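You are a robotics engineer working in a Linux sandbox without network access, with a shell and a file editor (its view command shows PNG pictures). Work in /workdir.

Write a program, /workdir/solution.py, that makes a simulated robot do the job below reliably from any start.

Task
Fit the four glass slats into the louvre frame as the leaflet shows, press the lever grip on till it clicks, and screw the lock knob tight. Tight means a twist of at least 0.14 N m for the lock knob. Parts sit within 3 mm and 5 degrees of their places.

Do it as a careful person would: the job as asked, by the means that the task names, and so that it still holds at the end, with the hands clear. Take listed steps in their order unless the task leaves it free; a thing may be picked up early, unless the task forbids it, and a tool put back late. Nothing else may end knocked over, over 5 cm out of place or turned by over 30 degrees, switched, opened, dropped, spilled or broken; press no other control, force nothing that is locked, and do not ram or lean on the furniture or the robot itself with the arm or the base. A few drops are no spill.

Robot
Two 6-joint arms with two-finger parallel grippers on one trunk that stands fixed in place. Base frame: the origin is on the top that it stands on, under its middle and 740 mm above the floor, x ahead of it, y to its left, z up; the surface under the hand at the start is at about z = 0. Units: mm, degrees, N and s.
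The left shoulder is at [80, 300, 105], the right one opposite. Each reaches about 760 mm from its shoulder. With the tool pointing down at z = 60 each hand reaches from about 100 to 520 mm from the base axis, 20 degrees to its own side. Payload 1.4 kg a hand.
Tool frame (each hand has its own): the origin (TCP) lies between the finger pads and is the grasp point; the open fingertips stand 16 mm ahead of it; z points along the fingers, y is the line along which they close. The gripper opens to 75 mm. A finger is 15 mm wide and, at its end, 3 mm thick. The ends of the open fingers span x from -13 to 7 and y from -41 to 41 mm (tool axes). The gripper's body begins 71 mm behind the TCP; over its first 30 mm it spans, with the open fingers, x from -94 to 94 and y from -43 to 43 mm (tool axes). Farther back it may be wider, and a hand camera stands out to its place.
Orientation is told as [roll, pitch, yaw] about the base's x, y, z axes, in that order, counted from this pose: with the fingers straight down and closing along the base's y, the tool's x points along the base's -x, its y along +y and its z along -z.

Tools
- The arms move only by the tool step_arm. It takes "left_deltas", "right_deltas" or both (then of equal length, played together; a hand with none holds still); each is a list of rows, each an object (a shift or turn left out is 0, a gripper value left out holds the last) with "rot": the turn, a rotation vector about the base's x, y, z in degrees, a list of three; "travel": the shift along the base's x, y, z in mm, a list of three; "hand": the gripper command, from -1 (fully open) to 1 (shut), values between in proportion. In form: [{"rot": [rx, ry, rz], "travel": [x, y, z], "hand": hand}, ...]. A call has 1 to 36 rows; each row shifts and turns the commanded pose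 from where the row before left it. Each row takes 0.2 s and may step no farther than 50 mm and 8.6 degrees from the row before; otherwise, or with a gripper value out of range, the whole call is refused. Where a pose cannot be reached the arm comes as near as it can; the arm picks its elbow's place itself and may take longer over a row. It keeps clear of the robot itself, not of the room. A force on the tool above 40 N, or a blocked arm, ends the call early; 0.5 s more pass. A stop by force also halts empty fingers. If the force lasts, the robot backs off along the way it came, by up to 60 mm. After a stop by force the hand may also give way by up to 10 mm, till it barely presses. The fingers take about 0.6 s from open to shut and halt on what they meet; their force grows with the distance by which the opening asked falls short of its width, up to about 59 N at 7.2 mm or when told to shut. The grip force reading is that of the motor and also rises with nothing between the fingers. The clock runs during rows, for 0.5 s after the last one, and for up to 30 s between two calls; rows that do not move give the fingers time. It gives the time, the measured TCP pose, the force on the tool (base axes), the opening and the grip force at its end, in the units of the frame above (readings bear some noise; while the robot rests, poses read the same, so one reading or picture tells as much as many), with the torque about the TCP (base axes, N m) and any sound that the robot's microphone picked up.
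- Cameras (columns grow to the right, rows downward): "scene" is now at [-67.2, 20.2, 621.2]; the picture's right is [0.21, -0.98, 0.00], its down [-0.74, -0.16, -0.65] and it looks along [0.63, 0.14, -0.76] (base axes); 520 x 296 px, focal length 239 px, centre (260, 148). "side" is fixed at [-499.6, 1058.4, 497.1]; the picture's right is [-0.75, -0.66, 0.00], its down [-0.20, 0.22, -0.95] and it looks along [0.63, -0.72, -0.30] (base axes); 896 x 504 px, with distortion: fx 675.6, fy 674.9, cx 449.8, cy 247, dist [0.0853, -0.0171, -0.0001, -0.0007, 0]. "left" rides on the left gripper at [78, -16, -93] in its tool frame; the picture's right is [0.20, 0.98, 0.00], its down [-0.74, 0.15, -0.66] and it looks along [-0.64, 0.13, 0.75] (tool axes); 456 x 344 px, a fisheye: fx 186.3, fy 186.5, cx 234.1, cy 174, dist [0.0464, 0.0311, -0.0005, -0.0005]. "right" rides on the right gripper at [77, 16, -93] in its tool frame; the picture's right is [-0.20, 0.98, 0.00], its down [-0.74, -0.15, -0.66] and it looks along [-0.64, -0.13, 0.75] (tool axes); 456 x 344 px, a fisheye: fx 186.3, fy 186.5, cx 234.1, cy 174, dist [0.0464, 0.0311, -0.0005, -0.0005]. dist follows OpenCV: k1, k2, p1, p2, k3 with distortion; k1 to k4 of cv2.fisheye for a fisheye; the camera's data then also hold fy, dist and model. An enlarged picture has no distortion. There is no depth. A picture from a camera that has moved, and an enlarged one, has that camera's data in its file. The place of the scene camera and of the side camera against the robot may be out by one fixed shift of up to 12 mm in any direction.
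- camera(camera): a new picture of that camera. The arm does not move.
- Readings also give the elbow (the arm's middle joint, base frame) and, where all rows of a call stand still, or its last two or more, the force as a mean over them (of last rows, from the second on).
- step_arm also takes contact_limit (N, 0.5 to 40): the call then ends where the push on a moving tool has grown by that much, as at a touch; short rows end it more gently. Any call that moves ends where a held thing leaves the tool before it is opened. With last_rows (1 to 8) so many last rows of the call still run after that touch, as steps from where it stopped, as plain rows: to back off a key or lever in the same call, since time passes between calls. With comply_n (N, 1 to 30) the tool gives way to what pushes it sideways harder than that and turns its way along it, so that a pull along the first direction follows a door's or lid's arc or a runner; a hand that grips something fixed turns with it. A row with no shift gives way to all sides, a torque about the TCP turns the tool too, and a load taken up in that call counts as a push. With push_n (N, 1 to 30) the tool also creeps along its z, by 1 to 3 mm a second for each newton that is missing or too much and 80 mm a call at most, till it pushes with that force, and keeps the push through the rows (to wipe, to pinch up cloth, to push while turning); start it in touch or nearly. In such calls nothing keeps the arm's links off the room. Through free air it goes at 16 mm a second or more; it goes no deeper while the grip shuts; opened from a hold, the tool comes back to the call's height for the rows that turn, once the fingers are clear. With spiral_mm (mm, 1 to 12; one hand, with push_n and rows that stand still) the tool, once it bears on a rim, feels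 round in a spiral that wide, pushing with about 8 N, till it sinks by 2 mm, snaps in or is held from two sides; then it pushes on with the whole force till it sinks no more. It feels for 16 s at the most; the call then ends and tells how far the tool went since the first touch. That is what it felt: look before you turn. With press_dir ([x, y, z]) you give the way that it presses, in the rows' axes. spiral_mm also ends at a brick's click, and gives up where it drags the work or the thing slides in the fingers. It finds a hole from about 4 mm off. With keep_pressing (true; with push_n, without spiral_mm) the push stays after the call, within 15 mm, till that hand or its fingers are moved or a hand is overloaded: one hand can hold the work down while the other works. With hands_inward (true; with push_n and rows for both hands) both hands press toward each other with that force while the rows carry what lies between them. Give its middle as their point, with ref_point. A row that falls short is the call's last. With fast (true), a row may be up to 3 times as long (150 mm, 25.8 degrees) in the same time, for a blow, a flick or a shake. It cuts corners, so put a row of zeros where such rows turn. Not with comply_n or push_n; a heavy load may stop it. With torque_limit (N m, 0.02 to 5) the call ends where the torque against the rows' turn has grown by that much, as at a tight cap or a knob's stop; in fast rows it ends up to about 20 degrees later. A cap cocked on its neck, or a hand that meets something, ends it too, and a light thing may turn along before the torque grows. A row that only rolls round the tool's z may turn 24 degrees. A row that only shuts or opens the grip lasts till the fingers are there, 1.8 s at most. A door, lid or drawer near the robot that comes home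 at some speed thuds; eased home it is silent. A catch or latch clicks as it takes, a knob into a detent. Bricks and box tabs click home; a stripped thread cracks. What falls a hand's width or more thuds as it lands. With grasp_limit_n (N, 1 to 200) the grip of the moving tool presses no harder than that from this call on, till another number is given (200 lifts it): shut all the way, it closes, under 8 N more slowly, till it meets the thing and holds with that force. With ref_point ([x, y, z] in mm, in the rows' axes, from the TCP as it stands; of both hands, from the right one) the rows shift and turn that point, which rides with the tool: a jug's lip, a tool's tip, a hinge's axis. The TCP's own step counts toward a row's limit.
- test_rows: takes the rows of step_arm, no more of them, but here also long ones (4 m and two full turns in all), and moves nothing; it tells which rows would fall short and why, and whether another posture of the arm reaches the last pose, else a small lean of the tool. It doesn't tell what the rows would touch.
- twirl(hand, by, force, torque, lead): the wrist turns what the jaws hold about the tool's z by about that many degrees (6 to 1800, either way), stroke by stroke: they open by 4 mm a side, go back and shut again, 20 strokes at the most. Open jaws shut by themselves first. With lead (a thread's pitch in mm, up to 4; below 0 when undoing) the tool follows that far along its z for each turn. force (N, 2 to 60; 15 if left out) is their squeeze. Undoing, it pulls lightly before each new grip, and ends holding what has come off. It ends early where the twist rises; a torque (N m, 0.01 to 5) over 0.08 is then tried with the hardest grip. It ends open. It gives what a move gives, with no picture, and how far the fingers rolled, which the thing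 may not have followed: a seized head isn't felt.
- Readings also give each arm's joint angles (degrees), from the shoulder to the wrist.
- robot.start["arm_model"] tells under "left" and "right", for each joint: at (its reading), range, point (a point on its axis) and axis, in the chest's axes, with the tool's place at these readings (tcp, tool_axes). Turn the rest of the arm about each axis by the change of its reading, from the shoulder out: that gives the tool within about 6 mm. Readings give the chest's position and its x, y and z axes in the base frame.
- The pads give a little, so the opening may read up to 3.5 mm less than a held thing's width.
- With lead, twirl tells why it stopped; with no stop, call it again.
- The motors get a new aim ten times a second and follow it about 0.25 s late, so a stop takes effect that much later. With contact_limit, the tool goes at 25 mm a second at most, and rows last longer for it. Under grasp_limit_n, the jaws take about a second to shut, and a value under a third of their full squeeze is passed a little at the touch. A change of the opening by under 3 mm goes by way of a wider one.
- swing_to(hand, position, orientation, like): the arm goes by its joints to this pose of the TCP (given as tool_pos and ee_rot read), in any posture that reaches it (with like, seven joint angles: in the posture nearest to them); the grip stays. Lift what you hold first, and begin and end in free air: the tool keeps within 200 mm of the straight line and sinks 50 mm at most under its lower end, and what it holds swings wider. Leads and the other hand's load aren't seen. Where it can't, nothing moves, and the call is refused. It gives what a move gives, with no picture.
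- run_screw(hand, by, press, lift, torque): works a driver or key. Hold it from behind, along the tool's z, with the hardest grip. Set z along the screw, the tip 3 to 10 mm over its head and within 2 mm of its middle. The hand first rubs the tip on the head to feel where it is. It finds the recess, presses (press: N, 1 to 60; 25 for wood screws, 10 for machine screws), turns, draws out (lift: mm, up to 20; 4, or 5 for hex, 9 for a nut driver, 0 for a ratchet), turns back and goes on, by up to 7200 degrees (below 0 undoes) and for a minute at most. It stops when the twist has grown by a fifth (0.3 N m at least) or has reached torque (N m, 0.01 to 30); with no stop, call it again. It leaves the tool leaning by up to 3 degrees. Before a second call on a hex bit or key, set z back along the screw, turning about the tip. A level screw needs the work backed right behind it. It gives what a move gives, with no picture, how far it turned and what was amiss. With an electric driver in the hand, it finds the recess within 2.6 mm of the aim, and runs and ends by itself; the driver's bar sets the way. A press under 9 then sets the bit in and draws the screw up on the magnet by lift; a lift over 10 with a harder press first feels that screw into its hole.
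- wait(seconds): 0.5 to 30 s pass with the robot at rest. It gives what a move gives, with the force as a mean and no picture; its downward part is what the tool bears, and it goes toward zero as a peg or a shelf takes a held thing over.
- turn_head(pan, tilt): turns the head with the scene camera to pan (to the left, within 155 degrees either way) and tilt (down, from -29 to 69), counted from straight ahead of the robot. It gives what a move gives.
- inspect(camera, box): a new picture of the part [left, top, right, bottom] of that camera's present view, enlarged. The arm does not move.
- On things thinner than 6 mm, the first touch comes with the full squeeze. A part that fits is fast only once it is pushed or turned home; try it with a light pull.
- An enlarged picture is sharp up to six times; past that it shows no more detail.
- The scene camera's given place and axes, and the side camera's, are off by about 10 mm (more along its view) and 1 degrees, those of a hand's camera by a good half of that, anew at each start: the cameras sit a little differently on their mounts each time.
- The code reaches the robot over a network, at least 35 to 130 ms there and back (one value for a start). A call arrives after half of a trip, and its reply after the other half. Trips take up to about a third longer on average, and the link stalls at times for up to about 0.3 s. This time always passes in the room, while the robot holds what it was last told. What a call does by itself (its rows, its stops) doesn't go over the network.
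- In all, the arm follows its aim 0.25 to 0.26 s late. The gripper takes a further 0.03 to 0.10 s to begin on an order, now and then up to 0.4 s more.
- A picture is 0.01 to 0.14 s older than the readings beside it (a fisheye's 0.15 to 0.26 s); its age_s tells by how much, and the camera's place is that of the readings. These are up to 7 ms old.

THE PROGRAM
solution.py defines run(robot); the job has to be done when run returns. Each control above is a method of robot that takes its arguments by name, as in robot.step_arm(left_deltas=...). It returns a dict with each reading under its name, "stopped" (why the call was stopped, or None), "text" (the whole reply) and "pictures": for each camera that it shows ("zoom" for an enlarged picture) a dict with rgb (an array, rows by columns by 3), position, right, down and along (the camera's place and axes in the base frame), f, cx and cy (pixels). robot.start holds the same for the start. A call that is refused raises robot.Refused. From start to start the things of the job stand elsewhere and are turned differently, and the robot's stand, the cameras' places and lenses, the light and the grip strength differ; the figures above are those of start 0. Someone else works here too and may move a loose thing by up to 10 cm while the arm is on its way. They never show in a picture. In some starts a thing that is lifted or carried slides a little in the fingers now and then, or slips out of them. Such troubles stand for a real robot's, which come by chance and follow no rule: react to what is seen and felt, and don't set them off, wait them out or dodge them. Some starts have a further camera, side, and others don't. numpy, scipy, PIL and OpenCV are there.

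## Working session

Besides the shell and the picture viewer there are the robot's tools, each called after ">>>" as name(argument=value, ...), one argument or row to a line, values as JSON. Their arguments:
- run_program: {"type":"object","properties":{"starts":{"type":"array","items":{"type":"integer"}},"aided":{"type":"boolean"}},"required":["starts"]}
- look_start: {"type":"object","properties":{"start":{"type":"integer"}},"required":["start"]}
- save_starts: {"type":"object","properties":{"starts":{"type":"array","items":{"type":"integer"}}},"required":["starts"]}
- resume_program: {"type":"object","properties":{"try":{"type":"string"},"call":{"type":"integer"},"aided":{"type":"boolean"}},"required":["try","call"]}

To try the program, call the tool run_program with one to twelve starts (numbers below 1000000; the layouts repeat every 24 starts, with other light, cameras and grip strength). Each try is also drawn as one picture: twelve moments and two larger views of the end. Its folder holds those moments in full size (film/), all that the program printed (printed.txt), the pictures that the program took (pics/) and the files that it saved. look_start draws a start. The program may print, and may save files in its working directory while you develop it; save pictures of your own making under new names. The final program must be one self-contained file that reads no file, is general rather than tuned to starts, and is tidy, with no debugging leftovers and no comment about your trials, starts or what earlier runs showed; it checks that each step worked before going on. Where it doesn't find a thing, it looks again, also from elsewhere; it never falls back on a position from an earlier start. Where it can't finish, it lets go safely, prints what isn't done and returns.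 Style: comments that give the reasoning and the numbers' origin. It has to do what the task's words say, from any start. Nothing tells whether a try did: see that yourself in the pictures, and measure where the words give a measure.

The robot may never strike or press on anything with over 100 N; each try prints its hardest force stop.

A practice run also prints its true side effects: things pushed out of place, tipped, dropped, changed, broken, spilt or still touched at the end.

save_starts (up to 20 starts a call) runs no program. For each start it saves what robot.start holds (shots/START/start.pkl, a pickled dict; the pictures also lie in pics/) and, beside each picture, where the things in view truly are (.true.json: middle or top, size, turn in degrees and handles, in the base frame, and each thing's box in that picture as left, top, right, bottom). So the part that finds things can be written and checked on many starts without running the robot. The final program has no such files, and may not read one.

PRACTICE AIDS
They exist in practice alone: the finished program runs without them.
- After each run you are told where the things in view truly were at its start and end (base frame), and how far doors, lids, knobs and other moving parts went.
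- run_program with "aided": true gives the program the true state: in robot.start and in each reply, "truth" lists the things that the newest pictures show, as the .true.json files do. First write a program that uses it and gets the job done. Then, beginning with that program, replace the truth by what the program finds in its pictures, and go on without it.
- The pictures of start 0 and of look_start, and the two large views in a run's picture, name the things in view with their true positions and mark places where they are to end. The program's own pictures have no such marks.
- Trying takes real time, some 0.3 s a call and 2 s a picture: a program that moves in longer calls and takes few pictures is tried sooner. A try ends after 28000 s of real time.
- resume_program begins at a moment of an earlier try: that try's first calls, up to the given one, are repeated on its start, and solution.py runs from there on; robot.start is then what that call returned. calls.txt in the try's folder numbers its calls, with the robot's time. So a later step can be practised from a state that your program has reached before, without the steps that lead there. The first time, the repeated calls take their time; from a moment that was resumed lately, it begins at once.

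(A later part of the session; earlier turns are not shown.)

```bash
cd /workdir && cp solution.py dev/final_073.py && grep -n "truth\|open(\|pickle\|imwrite\|print(" solution.py | head -30; python3 -m pyflakes solution.py 2>/dev/null | head
```

```text
120:        """How far the points lie outside; less than the truth beside edges."""
749:            self.open(width)
930:    def open(self, width):
1045:        arm.open(75)
1175:    arm.open(SLAT_OPENING)
1239:    arm.open(width)
1406:    arm.open(opening)
1733:        arm.open(opening_for(part, planned))
1841:            arm.open(opening_for(part))
1935:        arm.open(opening_for(KNOB))
1968:        print("Trouble:", trouble)
1999:    print("Not done: " + ", ".join(step[0] for step in steps) if steps else "The louvre is assembled.")
```

>>> run_program(
  starts=[360,361,362,363,364,365,366,367,369,370,371,374],
)

```text
start 360: the program ran to its end; ended at 1038 s after 410 calls; force stops 0; side effects: none; picture: runs/073_start360/film.png
truly, at the start (base frame, mm): glass slat middle [365.0, -60.0, 62.0], turned -90.0 degrees; glass slat middle [365.0, -103.0, 62.0], turned -90.0 degrees; glass slat middle [365.0, -146.0, 62.0], turned -90.0 degrees; glass slat middle [365.0, -189.0, 62.0], turned -90.0 degrees; lever grip middle [250.0, 520.0, 10.0], turned 179.0 degrees; lock knob middle [318.0, 512.0, 13.0], turned -46.0 degrees; louvre frame middle [365.0, 190.0, 68.0], turned -90.0 degrees; louvre work board middle [385.0, 140.0, 17.0], turned -90.0 degrees; louvre leaflet middle [679.0, 128.0, 133.0], turned -92.0 degrees
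truly, at the end (base frame, mm): glass slat middle [365.0, 323.0, 72.0], turned -90.0 degrees; glass slat middle [364.0, 235.0, 72.0], turned -90.0 degrees; glass slat middle [366.0, 146.0, 72.0], turned -90.0 degrees; glass slat middle [365.0, 57.0, 72.0], turned -90.0 degrees; lever grip middle [264.0, 190.0, 120.0], turned 53.0 degrees; lock knob middle [252.0, 101.0, 94.0], turned 174.0 degrees; louvre frame middle [365.0, 190.0, 68.0], turned -90.0 degrees
The louvre is assembled.

start 361: the program ran to its end; ended at 880 s after 361 calls; force stops 0; side effects: none; picture: runs/073_start361/film.png
truly, at the start (base frame, mm): glass slat middle [365.0, -60.0, 62.0], turned -90.0 degrees; glass slat middle [365.0, -103.0, 62.0], turned -90.0 degrees; glass slat middle [365.0, -146.0, 62.0], turned -90.0 degrees; glass slat middle [365.0, -189.0, 62.0], turned -90.0 degrees; lever grip middle [381.0, 444.0, 32.0], turned -115.0 degrees; lock knob middle [437.0, 516.0, 13.0], turned -179.0 degrees; louvre frame middle [365.0, 190.0, 68.0], turned -90.0 degrees; stove work board middle [425.0, -240.0, -239.0], turned 0.0 degrees; tambi press work board middle [425.0, 520.0, -235.0], turned 0.0 degrees; louvre work board middle [385.0, 140.0, 17.0], turned -90.0 degrees
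truly, at the end (base frame, mm): glass slat middle [365.0, 323.0, 72.0], turned -90.0 degrees; glass slat middle [365.0, 234.0, 72.0], turned -90.0 degrees; glass slat middle [364.0, 145.0, 72.0], turned -90.0 degrees; glass slat middle [366.0, 56.0, 72.0], turned -90.0 degrees; lever grip middle [264.0, 190.0, 120.0], turned -135.0 degrees; lock knob middle [252.0, 101.0, 94.0], turned 35.0 degrees; louvre frame middle [365.0, 190.0, 68.0], turned -90.0 degrees
The louvre is assembled.

start 362: the program ran to its end; ended at 858 s after 349 calls; force stops 0; side effects: none; picture: runs/073_start362/film.png
truly, at the start (base frame, mm): glass slat middle [365.0, -60.0, 62.0], turned -90.0 degrees; glass slat middle [365.0, -103.0, 62.0], turned -90.0 degrees; glass slat middle [365.0, -146.0, 62.0], turned -90.0 degrees; glass slat middle [365.0, -189.0, 62.0], turned -90.0 degrees; lever grip middle [311.0, 522.0, 20.0], turned 42.0 degrees; lock knob middle [286.0, 472.0, 21.0], turned 57.0 degrees; louvre frame middle [365.0, 190.0, 68.0], turned -90.0 degrees; tambi press work board middle [425.0, 520.0, -235.0], turned 0.0 degrees; louvre work board middle [385.0, 140.0, 17.0], turned -90.0 degrees
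truly, at the end (base frame, mm): glass slat middle [365.0, 323.0, 72.0], turned -90.0 degrees; glass slat middle [364.0, 234.0, 72.0], turned -90.0 degrees; glass slat middle [364.0, 145.0, 72.0], turned -90.0 degrees; glass slat middle [367.0, 57.0, 72.0], turned -90.0 degrees; lever grip middle [264.0, 190.0, 120.0], turned -38.0 degrees; lock knob middle [252.0, 101.0, 94.0], turned -43.0 degrees; louvre frame middle [365.0, 190.0, 68.0], turned -90.0 degrees
The louvre is assembled.

start 363: the program ran to its end; ended at 866 s after 352 calls; force stops 0; side effects: none; picture: runs/073_start363/film.png
truly, at the start (base frame, mm): glass slat middle [365.0, -60.0, 62.0], turned -90.0 degrees; glass slat middle [365.0, -103.0, 62.0], turned -90.0 degrees; glass slat middle [365.0, -146.0, 62.0], turned -90.0 degrees; glass slat middle [365.0, -189.0, 62.0], turned -90.0 degrees; lever grip middle [252.0, 455.0, 32.0], turned -158.0 degrees; lock knob middle [346.0, 519.0, 9.0], turned -40.0 degrees; louvre frame middle [365.0, 190.0, 68.0], turned -90.0 degrees; louvre work board middle [385.0, 140.0, 17.0], turned -90.0 degrees
truly, at the end (base frame, mm): glass slat middle [365.0, 323.0, 72.0], turned -90.0 degrees; glass slat middle [364.0, 235.0, 72.0], turned -90.0 degrees; glass slat middle [364.0, 146.0, 72.0], turned -90.0 degrees; glass slat middle [367.0, 56.0, 72.0], turned -90.0 degrees; lever grip middle [264.0, 190.0, 120.0], turned 132.0 degrees; lock knob middle [252.0, 101.0, 94.0], turned 169.0 degrees; louvre frame middle [365.0, 190.0, 68.0], turned -90.0 degrees
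The louvre is assembled.

start 364: the program ran to its end; ended at 915 s after 376 calls; force stops 0; side effects: none; picture: runs/073_start364/film.png
truly, at the start (base frame, mm): glass slat middle [315.0, 40.0, 62.0], turned -90.0 degrees; glass slat middle [315.0, -3.0, 62.0], turned -90.0 degrees; glass slat middle [315.0, -46.0, 62.0], turned -90.0 degrees; glass slat middle [315.0, -89.0, 62.0], turned -90.0 degrees; lever grip middle [195.0, 564.0, 32.0], turned 35.0 degrees; lock knob middle [338.0, 521.0, 21.0], turned -21.0 degrees; louvre frame middle [315.0, 290.0, 68.0], turned -90.0 degrees; louvre work board middle [335.0, 240.0, 17.0], turned -90.0 degrees; louvre leaflet middle [625.0, 259.0, 133.0], turned -89.0 degrees; canoe work board middle [375.0, 240.0, -189.0], turned 0.0 degrees; stove work board middle [375.0, -140.0, -239.0], turned 0.0 degrees
truly, at the end (base frame, mm): glass slat middle [314.0, 424.0, 72.0], turned -90.0 degrees; glass slat middle [314.0, 335.0, 72.0], turned -90.0 degrees; glass slat middle [314.0, 246.0, 72.0], turned -90.0 degrees; glass slat middle [315.0, 157.0, 72.0], turned -90.0 degrees; lever grip middle [214.0, 290.0, 120.0], turned -16.0 degrees; lock knob middle [202.0, 201.0, 94.0], turned -144.0 degrees; louvre frame middle [315.0, 290.0, 68.0], turned -90.0 degrees; louvre work board middle [335.0, 240.0, 17.0], turned -90.0 degrees
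The louvre is assembled.

start 365: the program ran to its end; ended at 858 s after 339 calls; force stops 0; side effects: none; picture: runs/073_start365/film.png
truly, at the start (base frame, mm): glass slat middle [365.0, -160.0, 62.0], turned -90.0 degrees; glass slat middle [365.0, -203.0, 62.0], turned -90.0 degrees; glass slat middle [365.0, -246.0, 62.0], turned -90.0 degrees; glass slat middle [365.0, -290.0, 62.0], turned -90.0 degrees; lever grip middle [338.0, 415.0, 20.0], turned 159.0 degrees; lock knob middle [277.0, 427.0, 9.0], turned 122.0 degrees; louvre work board middle [385.0, 40.0, 17.0], turned -90.0 degrees; louvre frame middle [365.0, 90.0, 68.0], turned -90.0 degrees; louvre leaflet middle [675.0, 64.0, 133.0], turned -91.0 degrees
truly, at the end (base frame, mm): glass slat middle [364.0, 224.0, 72.0], turned -90.0 degrees; glass slat middle [366.0, 134.0, 72.0], turned -90.0 degrees; glass slat middle [364.0, 45.0, 72.0], turned -90.0 degrees; glass slat middle [366.0, -44.0, 72.0], turned -90.0 degrees; lever grip middle [264.0, 90.0, 120.0], turned 89.0 degrees; lock knob middle [252.0, 1.0, 94.0], turned -108.0 degrees
The louvre is assembled.

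start 366: the program ran to its end; ended at 909 s after 359 calls; force stops 0; side effects: none; picture: runs/073_start366/film.png
truly, at the start (base frame, mm): glass slat middle [315.0, -110.0, 62.0], turned -90.0 degrees; glass slat middle [315.0, -153.0, 62.0], turned -90.0 degrees; glass slat middle [315.0, -196.0, 62.0], turned -90.0 degrees; glass slat middle [315.0, -239.0, 62.0], turned -90.0 degrees; lever grip middle [225.0, 477.0, 20.0], turned -4.0 degrees; lock knob middle [363.0, 493.0, 9.0], turned -56.0 degrees; louvre frame middle [315.0, 140.0, 68.0], turned -90.0 degrees; louvre leaflet middle [635.0, 117.0, 133.0], turned -90.0 degrees; louvre work board middle [335.0, 90.0, 17.0], turned -90.0 degrees
truly, at the end (base frame, mm): glass slat middle [315.0, 273.0, 72.0], turned -90.0 degrees; glass slat middle [314.0, 184.0, 72.0], turned -90.0 degrees; glass slat middle [316.0, 96.0, 72.0], turned -90.0 degrees; glass slat middle [317.0, 7.0, 72.0], turned -90.0 degrees; lever grip middle [214.0, 140.0, 120.0], turned -104.0 degrees; lock knob middle [202.0, 51.0, 94.0], turned -157.0 degrees; louvre frame middle [315.0, 140.0, 68.0], turned -90.0 degrees
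The louvre is assembled.

start 367: the program ran to its end; ended at 920 s after 377 calls; force stops 0; side effects: none; picture: runs/073_start367/film.png
truly, at the start (base frame, mm): glass slat middle [315.0, -60.0, 62.0], turned -90.0 degrees; glass slat middle [315.0, -103.0, 62.0], turned -90.0 degrees; glass slat middle [315.0, -146.0, 62.0], turned -90.0 degrees; glass slat middle [315.0, -189.0, 62.0], turned -90.0 degrees; lever grip middle [398.0, 520.0, 10.0], turned -178.0 degrees; lock knob middle [424.0, 443.0, 21.0], turned -136.0 degrees; louvre frame middle [315.0, 190.0, 68.0], turned -90.0 degrees; louvre work board middle [335.0, 140.0, 17.0], turned -90.0 degrees; louvre leaflet middle [632.0, 114.0, 133.0], turned -90.0 degrees; stove work board middle [375.0, -240.0, -239.0], turned 0.0 degrees; canoe work board middle [375.0, 140.0, -189.0], turned 0.0 degrees; press stand middle [375.0, 510.0, -215.0], turned 0.0 degrees; tambi press work board middle [375.0, 520.0, -235.0], turned 0.0 degrees
truly, at the end (base frame, mm): glass slat middle [316.0, 323.0, 72.0], turned -90.0 degrees; glass slat middle [313.0, 235.0, 72.0], turned -90.0 degrees; glass slat middle [313.0, 146.0, 72.0], turned -90.0 degrees; glass slat middle [314.0, 57.0, 72.0], turned -90.0 degrees; lever grip middle [214.0, 190.0, 120.0], turned 56.0 degrees; lock knob middle [202.0, 101.0, 94.0], turned 64.0 degrees; louvre frame middle [315.0, 190.0, 68.0], turned -90.0 degrees; press barrel middle [225.0, 550.0, -200.0], turned 0.0 degrees; press lid middle [115.0, 560.0, -229.0], turned 0.0 degrees
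The louvre is assembled.

start 369: the program ran to its end; ended at 849 s after 342 calls; force stops 0; side effects: none; picture: runs/073_start369/film.png
truly, at the start (base frame, mm): glass slat middle [315.0, -10.0, 62.0], turned -90.0 degrees; glass slat middle [315.0, -53.0, 62.0], turned -90.0 degrees; glass slat middle [315.0, -96.0, 62.0], turned -90.0 degrees; glass slat middle [315.0, -139.0, 62.0], turned -90.0 degrees; lever grip middle [401.0, 575.0, 20.0], turned -35.0 degrees; lock knob middle [245.0, 525.0, 21.0], turned -103.0 degrees; louvre frame middle [315.0, 240.0, 68.0], turned -90.0 degrees; louvre work board middle [335.0, 190.0, 17.0], turned -90.0 degrees; louvre leaflet middle [626.0, 157.0, 133.0], turned -90.0 degrees
truly, at the end (base frame, mm): glass slat middle [316.0, 373.0, 72.0], turned -90.0 degrees; glass slat middle [315.0, 284.0, 72.0], turned -90.0 degrees; glass slat middle [315.0, 195.0, 72.0], turned -90.0 degrees; glass slat middle [316.0, 106.0, 72.0], turned -90.0 degrees; lever grip middle [214.0, 240.0, 120.0], turned -84.0 degrees; lock knob middle [202.0, 151.0, 94.0], turned 148.0 degrees; louvre frame middle [315.0, 240.0, 68.0], turned -90.0 degrees; louvre work board middle [335.0, 190.0, 17.0], turned -90.0 degrees
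The louvre is assembled.

start 370: the program ran to its end; ended at 798 s after 329 calls; force stops 0; side effects: none; picture: runs/073_start370/film.png
truly, at the start (base frame, mm): glass slat middle [365.0, 40.0, 62.0], turned -90.0 degrees; glass slat middle [365.0, -3.0, 62.0], turned -90.0 degrees; glass slat middle [365.0, -46.0, 62.0], turned -90.0 degrees; glass slat middle [365.0, -89.0, 62.0], turned -90.0 degrees; lever grip middle [276.0, 622.0, 20.0], turned -42.0 degrees; lock knob middle [363.0, 635.0, 9.0], turned 121.0 degrees; louvre frame middle [365.0, 290.0, 68.0], turned -90.0 degrees; louvre work board middle [385.0, 240.0, 17.0], turned -90.0 degrees; louvre leaflet middle [677.0, 210.0, 133.0], turned -92.0 degrees
truly, at the end (base frame, mm): glass slat middle [365.0, 423.0, 72.0], turned -90.0 degrees; glass slat middle [365.0, 335.0, 72.0], turned -90.0 degrees; glass slat middle [364.0, 246.0, 72.0], turned -90.0 degrees; glass slat middle [366.0, 156.0, 72.0], turned -90.0 degrees; lever grip middle [264.0, 290.0, 120.0], turned -82.0 degrees; lock knob middle [252.0, 201.0, 94.0], turned 121.0 degrees; louvre frame middle [365.0, 290.0, 68.0], turned -90.0 degrees; louvre work board middle [385.0, 240.0, 17.0], turned -90.0 degrees
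The louvre is assembled.

start 371: the program ran to its end; ended at 910 s after 372 calls; force stops 0; side effects: none; picture: runs/073_start371/film.png
truly, at the start (base frame, mm): glass slat middle [315.0, -160.0, 62.0], turned -90.0 degrees; glass slat middle [315.0, -203.0, 62.0], turned -90.0 degrees; glass slat middle [314.0, -246.0, 62.0], turned -90.0 degrees; glass slat middle [315.0, -289.0, 62.0], turned -90.0 degrees; lever grip middle [405.0, 418.0, 20.0], turned -179.0 degrees; lock knob middle [195.0, 355.0, 21.0], turned -49.0 degrees; louvre frame middle [315.0, 90.0, 68.0], turned -90.0 degrees; louvre work board middle [335.0, 40.0, 17.0], turned -90.0 degrees; louvre leaflet middle [615.0, 40.0, 133.0], turned -90.0 degrees
truly, at the end (base frame, mm): glass slat middle [314.0, 224.0, 72.0], turned -90.0 degrees; glass slat middle [316.0, 134.0, 72.0], turned -90.0 degrees; glass slat middle [315.0, 45.0, 72.0], turned -90.0 degrees; glass slat middle [317.0, -44.0, 72.0], turned -90.0 degrees; lever grip middle [214.0, 90.0, 120.0], turned 101.0 degrees; lock knob middle [202.0, 1.0, 94.0], turned -119.0 degrees
Trouble: the fingers do not hold the lock knob as planned
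The louvre is assembled.

start 374: the program ran to its end; ended at 878 s after 358 calls; force stops 0; side effects: none; picture: runs/073_start374/film.png
truly, at the start (base frame, mm): glass slat middle [365.0, -160.0, 62.0], turned -90.0 degrees; glass slat middle [365.0, -203.0, 62.0], turned -90.0 degrees; glass slat middle [365.0, -246.0, 62.0], turned -90.0 degrees; glass slat middle [365.0, -289.0, 62.0], turned -90.0 degrees; lever grip middle [325.0, 325.0, 32.0], turned -33.0 degrees; lock knob middle [428.0, 444.0, 9.0], turned -34.0 degrees; louvre frame middle [365.0, 90.0, 68.0], turned -90.0 degrees; louvre work board middle [385.0, 40.0, 17.0], turned -90.0 degrees; louvre leaflet middle [676.0, 38.0, 133.0], turned -90.0 degrees
truly, at the end (base frame, mm): glass slat middle [366.0, 224.0, 72.0], turned -90.0 degrees; glass slat middle [366.0, 134.0, 72.0], turned -90.0 degrees; glass slat middle [364.0, 45.0, 72.0], turned -90.0 degrees; glass slat middle [367.0, -43.0, 72.0], turned -90.0 degrees; lever grip middle [264.0, 90.0, 120.0], turned -62.0 degrees; lock knob middle [252.0, 1.0, 94.0], turned 156.0 degrees
The louvre is assembled.
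```

View /workdir/runs/073_start371/film.png

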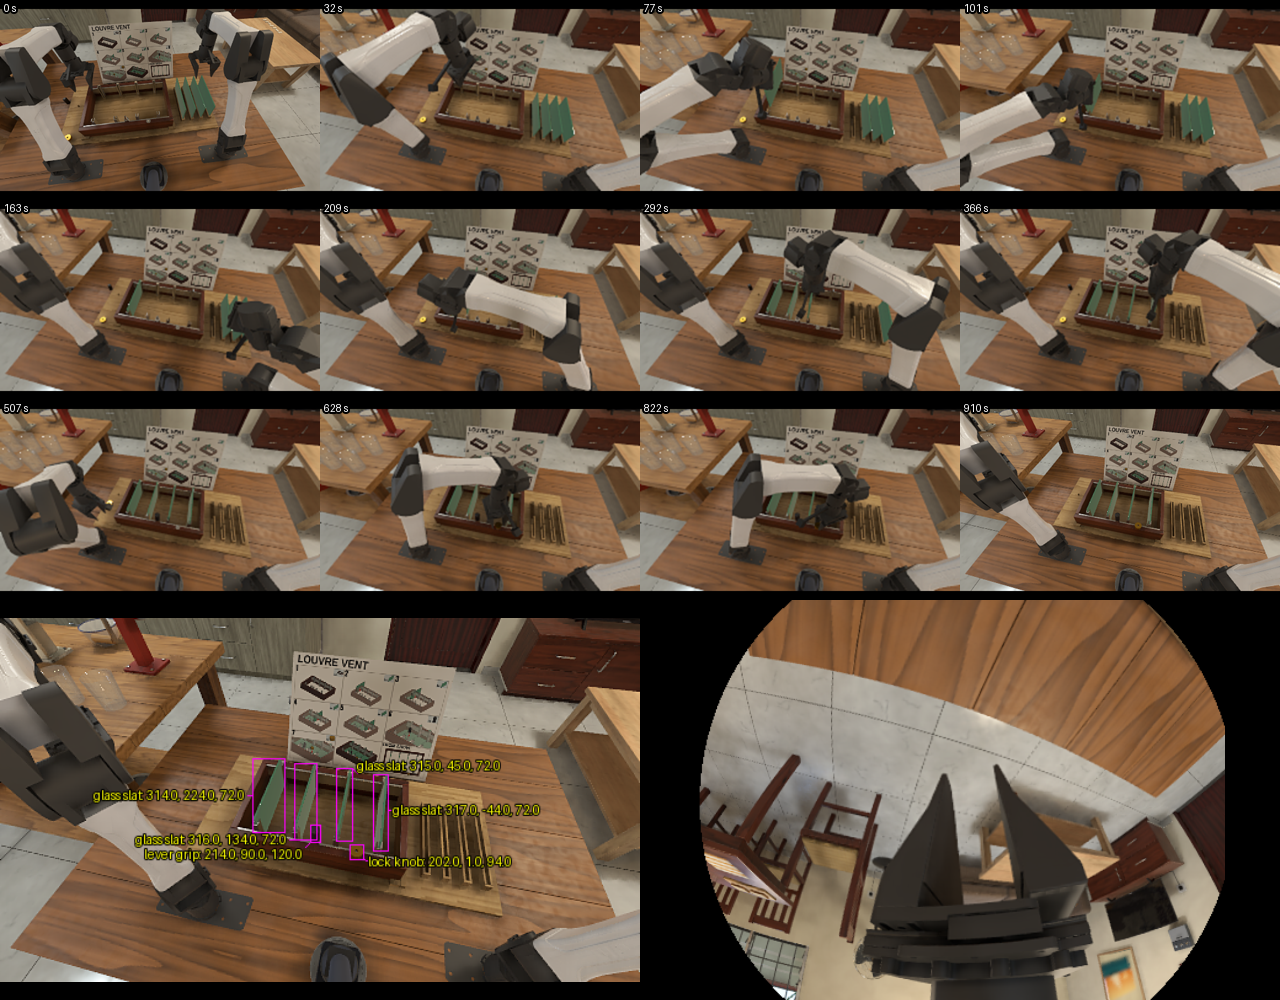

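```bash
cd /workdir && ls runs/073_start371; tail -40 runs/073_start371/calls.txt | cut -c1-260; cat dev/tight.py | head -40; sed -n '/^def tighten/,/^def run/p' solution.py | head -150
```

```text
calls.txt
film
film.png
pics
printed.txt
solution.py
333 826.5 s step_arm
334 828.0 s step_arm
335 829.6 s step_arm
336 831.2 s step_arm
337 832.3 s step_arm
338 840.1 s step_arm
339 842.0 s step_arm
340 843.6 s step_arm
341 845.2 s step_arm
342 846.7 s step_arm
343 848.3 s step_arm
344 849.8 s step_arm
345 851.4 s step_arm
346 853.0 s step_arm
347 854.5 s step_arm
348 856.1 s step_arm
349 857.6 s step_arm
350 859.2 s step_arm
351 860.4 s step_arm
352 864.9 s step_arm
353 865.0 s camera
354 865.2 s inspect
355 868.3 s step_arm
356 869.4 s step_arm
357 871.8 s step_arm
358 874.1 s step_arm
359 876.5 s step_arm
360 878.9 s step_arm
361 881.2 s step_arm
362 883.6 s step_arm
363 886.0 s step_arm
364 888.3 s step_arm
365 890.7 s step_arm
366 893.0 s step_arm
367 894.0 s step_arm
368 896.2 s step_arm
369 896.2 s camera
370 896.5 s inspect
371 904.5 s step_arm
372 910.4 s step_arm
import glob,re,sys
for d in sorted(sum((glob.glob('/workdir/runs/%s_*'%r) for r in sys.argv[1:]),[])):
    L=open(d+'/log.txt').read().split('\n');out=[];last=None
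    for l in L:
        nums=[float(x) for x in re.findall(r'-?\d+\.?\d*',l.split(' ',3)[-1])] if l else []
        if ' stroke ' in l: last=(nums[-3],nums[-2],nums[-1],nums[3])
        if 'bear (0, 0, 0) [' in l:
            if last: out.append('S(m%.2f w%.1f lag%.1f h%.1f)'%last);last=None
            out.append('%.0f:%.2f'%(nums[-7],nums[-1]))
    print(d[-12:],' '.join(out))
def tighten(arm):
    """Twist ever harder with the full grip; tells whether the knob came to hold the twist."""
    arm.shut()
    held = 0
    for torque in np.linspace(0.5, 1.2, 15):  # about half of it arrives: pads and gears give
        arm.bear(torque=-Z * torque)
        held += arm.moment[2] > TIGHT
        if held == 2 or arm.moment[2] > 1.4 * TIGHT:
            return True
    return False


def fit_knob(bench):
    arm = grasp_on_post(bench, KNOB, THREAD / 2) if KNOB in bench.fitted else put_on(bench, KNOB, THREAD)
    first, last = stroke_range(bench, arm)
    middle, offset = (first + last) / 2, Z * THREAD / 2
    yaw = middle + rotvec(arm.goal[:3, :3] @ round_knob(offset, middle)[:3, :3].T)[2]
    release(arm, opening_for(KNOB), 0)
    arm.creep(round_knob(Z * THREAD, yaw), pace=4, dwell=2)
    snug = False
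    for count in range(int(2 * THREAD / PITCH * 360 / (first - last))):
        start = middle if snug else first
        swing(arm, offset, yaw, start, dwell=2)
        if count % 3 == 0 or snug:  # the pads slide off if they shut 5 mm beside its axis
            offset = see_on_post(bench, arm, KNOB, offset[2])
            arm.settle(round_knob(offset, start), within=1)
        if snug:
            if tighten(arm):
                break
            yaw, snug = middle + rotvec(arm.tool[:3, :3] @ round_knob(offset, middle)[:3, :3].T)[2], False
            arm.bear()
        else:
            offset = offset - Z * min(PITCH * (first - last) / 360, offset[2])
            yaw, snug = stroke(arm, offset, first, last)
        arm.open(opening_for(KNOB))
    else:
        raise Trouble("the lock knob does not come tight")
    release(arm, opening_for(KNOB), 26)
    if norm(see_on_post(bench, arm, KNOB, offset[2])) > 2.8:
        raise Trouble("the lock knob is tight but not down on its seat")


# ---------------------------------------------------------------- the job

def recover(bench):
    """After trouble, get the busy hand empty and clear of the work."""
    arm = bench.busy
    if arm is None:
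        return
    part = next((part for part in (GRIP, KNOB) if arm.body is part.body), None)
    if arm.body and arm.width > 1:
        return set_down(bench, arm, part, bench.source) if part else put_back_slat(bench, arm)
    last = arm.tool @ arm.held
    release(arm, np.clip(arm.width + 12, SLAT_OPENING, opening_for(KNOB)), HOVER)
    # A part that has left the fingers may have dropped onto its post.
    if part and norm(last[:2, 3] - part.seat[:2, 3]) < 15:
        see_on_post(bench, arm, part, 5)
    elif part:
        look_for(bench, arm, part, bench.look(arm))


def attempt(bench, step, *details):
    """Tells whether the step worked."""
    try:
        step(bench, *details)
        return True
    except (Trouble, ValueError, cv2.error) as trouble:  # a useless picture may also upset the numerics
        print("Trouble:", trouble)
        return False


def persist(bench, step, *details):
    """Try a step up to six times; tells whether it worked."""
    for count in range(1, 7):
        if attempt(bench, step, *details):
            return True
        clear = attempt(bench, recover) or attempt(bench, recover)
        if clear and count in (2, 4):
            attempt(bench, Bench.take_bearings)  # the frame itself may have been moved
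    return False


def stand_back(bench):
    """Park with an empty hand. What can't be put back is lowered till something bears it."""
    if bench.holding:
        ease_down(bench.busy, 4)
        release(bench.busy, bench.busy.width + 20, HOVER)
    bench.park()


def run(robot):
```

```bash
cd /workdir && grep -n "do not hold the" -B32 -A12 solution.py | sed -n 1,110p; ls runs/073_start371/pics | grep png | tr '\n' ' '; awk '$2>440 && $2<620' runs/073_start371/calls.txt | tr '\n' ';'; grep -n "^TIGHT" -B2 -A2 solution.py; cat dev/mont.py
```

```text
1684-    # It lies, or stands in a tight place, and has to be shifted first. Along a wall only its ends are free.
1685-    leans = sorted(range(-175, 181, 5), key=abs)
1686-    families = [{lean: grasps_round(lean, height) for lean in leans} for height in SHIFTING_HEIGHTS[part]]
1687-    for family in families + [{90: grasps_by_the_ends()}]:
1688-        plans = [(arm, lean, plan_grasp(bench, arm, part, T, family[lean])) for arm in bench.arms for lean in family]
1689-        # Let go at up to 12 degrees, a part rights itself: the grip topples only at 25, the knob at 35.
1690-        # A knob that is upside down has to go by its side, onto which it falls from under 120 degrees.
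1691-        for tilt, (arm, lean, grasp) in itertools.product(sorted(part.tilts + (6, 12, 100, 110)), plans):
1692-            if grasp is not None and abs(abs(lean) - tilt) <= 60:
1693-                rest = plan_rest(bench, arm, part, grasp, tilt)
1694-                if rest is not None:
1695-                    return arm, grasp, rest
1696-    raise Trouble(f"no hand gets at the {part.name}")
1697-
1698-
1699-def see_near(bench, arm, part, guess, covers):
1700-    """The pose of a part that is about at the guess, or None. covers: ever wider priors, in tool axes."""
1701-    view, scenery = arm.close_up(guess[:3, 3], 34), bench.scenery(arm, part)
1702-    best, found = 0.62, None
1703-    for cover in covers:
1704-        fit = Fit([view], part.looks, guess, in_own_axes(inv(arm.tool) @ guess, cover), scenery, 3)
1705-        if fit.support > best and fit.count > 20:
1706-            best, found = fit.support + 0.04, fit.T  # a later, wilder try has to be clearly better
1707-        if best > 0.88:
1708-            break
1709-    # Its spin about its own axis does not show, so it keeps that of the guess.
1710-    return None if found is None else pose(rot(least_turn(guess[:3, 2], found[:3, 2])) @ guess[:3, :3], found[:3, 3])
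1711-
1712-
1713-def see_held_part(bench, arm, part):
1714-    """Look at the frame and at the part in the fingers, and note how it is held."""
1715-    if abs(arm.width - part.span(arm.held[1, :3])) > 4:
1716:        raise Trouble(f"the fingers do not hold the {part.name} as planned")
1717-    bench.look(arm)
1718-    T = see_near(bench, arm, part, arm.tool @ arm.held,
1719-                 [spread((slide, 0.4, slide), (1, swing, 1)) for slide, swing in ((1, 2), (4, 8), (7, 20))])
1720-    if T is None:
1721-        raise Trouble(f"the {part.name} is not seen in the fingers")
1722-    arm.held = inv(arm.tool) @ T
1723-
1724-
1725-def reach_for(bench, part):
1726-    """Bring the open fingers round the part, following it if it has moved. Gives the plan."""
1727-    missed = np.inf  # the place at which it last failed to show
1728-    for _ in range(6):
000_left.png 000_right.png 000_scene.png 000_side.png 008_scene.png 010_zoom.png 012_zoom.png 016_left.png 019_left.png 021_left.png 027_left.png 034_left.png 040_left.png 045_left.png 060_left.png 065_zoom.png 067_zoom.png 071_right.png 073_right.png 076_right.png 081_right.png 087_right.png 088_right.png 089_right.png 094_right.png 100_right.png 105_right.png 118_right.png 123_right.png 129_right.png 133_right.png 138_right.png 142_right.png 146_right.png 159_right.png 163_right.png 169_right.png 173_right.png 175_right.png 187_right.png 193_left.png 194_zoom.png 197_left.png 198_zoom.png 202_left.png 203_zoom.png 209_left.png 210_zoom.png 215_left.png 216_zoom.png 218_left.png 219_zoom.png 227_left.png 228_zoom.png 235_left.png 236_zoom.png 241_left.png 242_zoom.png 251_left.png 252_zoom.png 256_left.png 257_zoom.png 264_left.png 265_zoom.png 270_left.png 271_zoom.png 273_left.png 274_zoom.png 278_left.png 279_zoom.png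 285_left.png 286_zoom.png 305_left.png 306_zoom.png 325_left.png 326_zoom.png 355_left.png 356_zoom.png 401_left.png 402_zoom.png 418_left.png 419_zoom.png 172 441.8 s step_arm;173 441.8 s camera;174 442.1 s inspect;175 450.5 s step_arm;176 453.2 s step_arm;177 456.2 s step_arm;178 456.3 s camera;179 456.5 s inspect;180 459.7 s step_arm;181 459.8 s camera;182 460.1 s inspect;183 462.5 s step_arm;184 464.7 s step_arm;185 466.9 s step_arm;186 469.1 s step_arm;187 471.4 s step_arm;188 473.8 s step_arm;189 476.1 s step_arm;190 476.2 s camera;191 476.6 s inspect;192 479.0 s step_arm;193 481.4 s step_arm;194 483.7 s step_arm;195 484.9 s step_arm;196 487.2 s step_arm;197 487.3 s camera;198 487.6 s inspect;199 488.9 s step_arm;200 497.1 s step_arm;201 501.1 s step_arm;202 504.1 s step_arm;203 504.1 s camera;204 504.6 s inspect;205 507.3 s step_arm;206 511.9 s step_arm;207 513.2 s step_arm;208 516.2 s step_arm;209 518.6 s step_arm;210 519.7 s step_arm;211 522.9 s step_arm;212 523.0 s camera;213 523.2 s inspect;214 525.3 s step_arm;215 528.9 s step_arm;216 531.9 s step_arm;217 532.0 s camera;218 532.3 s inspect;219 535.1 s step_arm;220 539.6 s step_arm;221 542.6 s step_arm;222 543.8 s step_arm;223 546.7 s step_arm;224 546.8 s camera;225 547.0 s inspect;226 555.9 s step_arm;227 560.4 s step_arm;228 563.4 s step_arm;229 563.5 s camera;230 563.7 s inspect;231 567.0 s step_arm;232 567.0 s camera;233 567.3 s inspect;234 569.8 s step_arm;235 571.8 s step_arm;236 574.2 s step_arm;237 574.2 s camera;238 574.5 s inspect;239 577.0 s step_arm;240 578.2 s step_arm;241 579.4 s step_arm;242 580.9 s step_arm;243 585.7 s step_arm;244 585.8 s camera;245 586.3 s inspect;246 589.6 s step_arm;247 591.5 s step_arm;248 595.7 s step_arm;249 599.9 s step_arm;250 601.0 s step_arm;251 608.8 s step_arm;252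 610.8 s step_arm;253 614.9 s step_arm;254 619.1 s step_arm;1797-THREAD, PITCH = 6.0, 1.0  # the knob slides down to 6 mm over its seat; from there an M6 thread takes it
1798-# The twist is read with up to 0.23 N m of the wrist's friction in it, so 0.4 makes sure of the 0.14 asked for.
1799:TIGHT = 0.4
1800-SNUG = 0.19  # while the knob runs freely, the twist reads 0.12 N m at most
1801-LIGHT_GRIP = 24  # N; the pads then slip at about 0.35 N m, before the thread comes to harm
import sys,cv2,numpy as np
def montage(files,out,cols=2,scale=1.0):
    ims=[cv2.imread(f) if isinstance(f,str) else f for f in files]
    ims=[cv2.resize(i,None,fx=scale,fy=scale,interpolation=cv2.INTER_CUBIC if scale>1 else cv2.INTER_AREA) for i in ims]
    h=max(i.shape[0] for i in ims);w=max(i.shape[1] for i in ims)
    rows=(len(ims)+cols-1)//cols
    M=np.zeros((rows*h,cols*w,3),np.uint8)
    for k,i in enumerate(ims):
        i=i.copy()
        if isinstance(files[k],str): cv2.putText(i,files[k].split('/')[-1][:-4],(3,12),0,0.45,(0,255,255),1)
        M[k//cols*h:k//cols*h+i.shape[0],k%cols*w:k%cols*w+i.shape[1]]=i
    cv2.imwrite(out,M)
if __name__=='__main__':
    montage(sys.argv[4:],sys.argv[1],int(sys.argv[2]),float(sys.argv[3]))
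```

```bash
cd /workdir && p=runs/073_start371/pics; python3 dev/mont.py /tmp/m371.png 4 0.7 $p/209_left.png $p/215_left.png $p/218_left.png $p/227_left.png $p/235_left.png $p/241_left.png $p/251_left.png $p/256_left.png $p/264_left.png $p/270_left.png $p/273_left.png $p/278_left.png; sed -n 1725,1795p solution.py
```

```text
def reach_for(bench, part):
    """Bring the open fingers round the part, following it if it has moved. Gives the plan."""
    missed = np.inf  # the place at which it last failed to show
    for _ in range(6):
        if part not in bench.loose:
            survey(bench, part)
        planned, (arm, grasp, rest) = bench.loose[part], plan_part(bench, part)
        bench.ready(arm)
        arm.open(opening_for(part, planned))
        arm.travel(raised(planned @ grasp, HOVER), bench.obstacles())
        arm.settle(raised(planned @ grasp, HOVER), within=2)
        # This is the last look: lower down, the frame or the hand's shadow may hide the part.
        if not look_for(bench, arm, part, bench.look(arm)) and norm(planned[:3, 3] - missed) > 4:
            missed = planned[:3, 3]
            continue
        # If a fresh survey has found it where it was missed, it is only hidden from here.
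        T = bench.loose.setdefault(part, planned)
        if norm(T[:3, 3] - planned[:3, 3]) < 9 and angle(T[:3, 2], planned[:3, 2]) < 12:
            arm.creep(raised(T @ grasp, HOVER - 10), pace=4, dwell=2)
            arm.settle(T @ grasp, within=1.2)
            return arm, grasp, rest
    raise Trouble(f"the fingers don't get round the {part.name}")


def set_down(bench, arm, part, rest):
    arm.travel(raised(rest, HOVER) @ inv(arm.held), bench.obstacles())
    arm.settle(raised(rest, 12) @ inv(arm.held), within=1.5)
    with contextlib.suppress(Trouble):  # it can be set down unseen too
        see_held_part(bench, arm, part)
    arm.creep(raised(rest, -1) @ inv(arm.held))
    release(arm, arm.width + 17, 30)
    bench.loose[part] = rest
    look_for(bench, arm, part, bench.look(arm))


def fetch(bench, part):
    """Get the part into a grasp in which it can go on its post; gives the arm."""
    for _ in range(5):
        arm, grasp, rest = reach_for(bench, part)
        arm.shut()
        bench.source = bench.loose.pop(part)
        middle = apply(inv(arm.tool), bench.source[:3, 3])
        arm.hold(part.body, pose(grasp[:3, :3].T, middle * [1, 0, 1]))  # the pads square it and centre it
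        arm.rise(HOVER)
        see_held_part(bench, arm, part)
        if rest is None:
            return arm
        set_down(bench, arm, part, rest)
    raise Trouble(f"the {part.name} can't be stood upright")


def line_up(bench, arm, part):
    """Hold the part 4 mm over its post. Gives its seat as turned to suit the arm."""
    lean = min(WORKING_LEANS[part], key=lambda planned: abs(planned - angle(arm.held[:3, 2], -Z)))
    grasp = plan_post(bench, arm, part, lean, OVERDRAFT)  # the looks since the plan may have cost some range
    if grasp is None:
        raise Trouble(f"the hand does not get the {part.name} to its post in this grasp")
    spin = rotvec((grasp @ arm.held)[:3, :3])
    seat = part.seat @ turn(Z * np.copysign(norm(spin), spin[2]))
    arm.travel(raised(seat, part.post_length + 14) @ inv(arm.held), bench.obstacles())
    for height in (10, 4, 4, 4, 4):
        above = raised(seat, part.post_length + height)
        arm.settle(above @ inv(arm.held), within=0.6 if height == 4 else 3)
        see_held_part(bench, arm, part)
        off = apply(inv(above) @ arm.tool @ arm.held, -Z * part.half)
        if height == 4 and norm(off[:2]) < 0.8:
            break
    return seat


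# ---------------------------------------------------------------- fastening grip and knob
```

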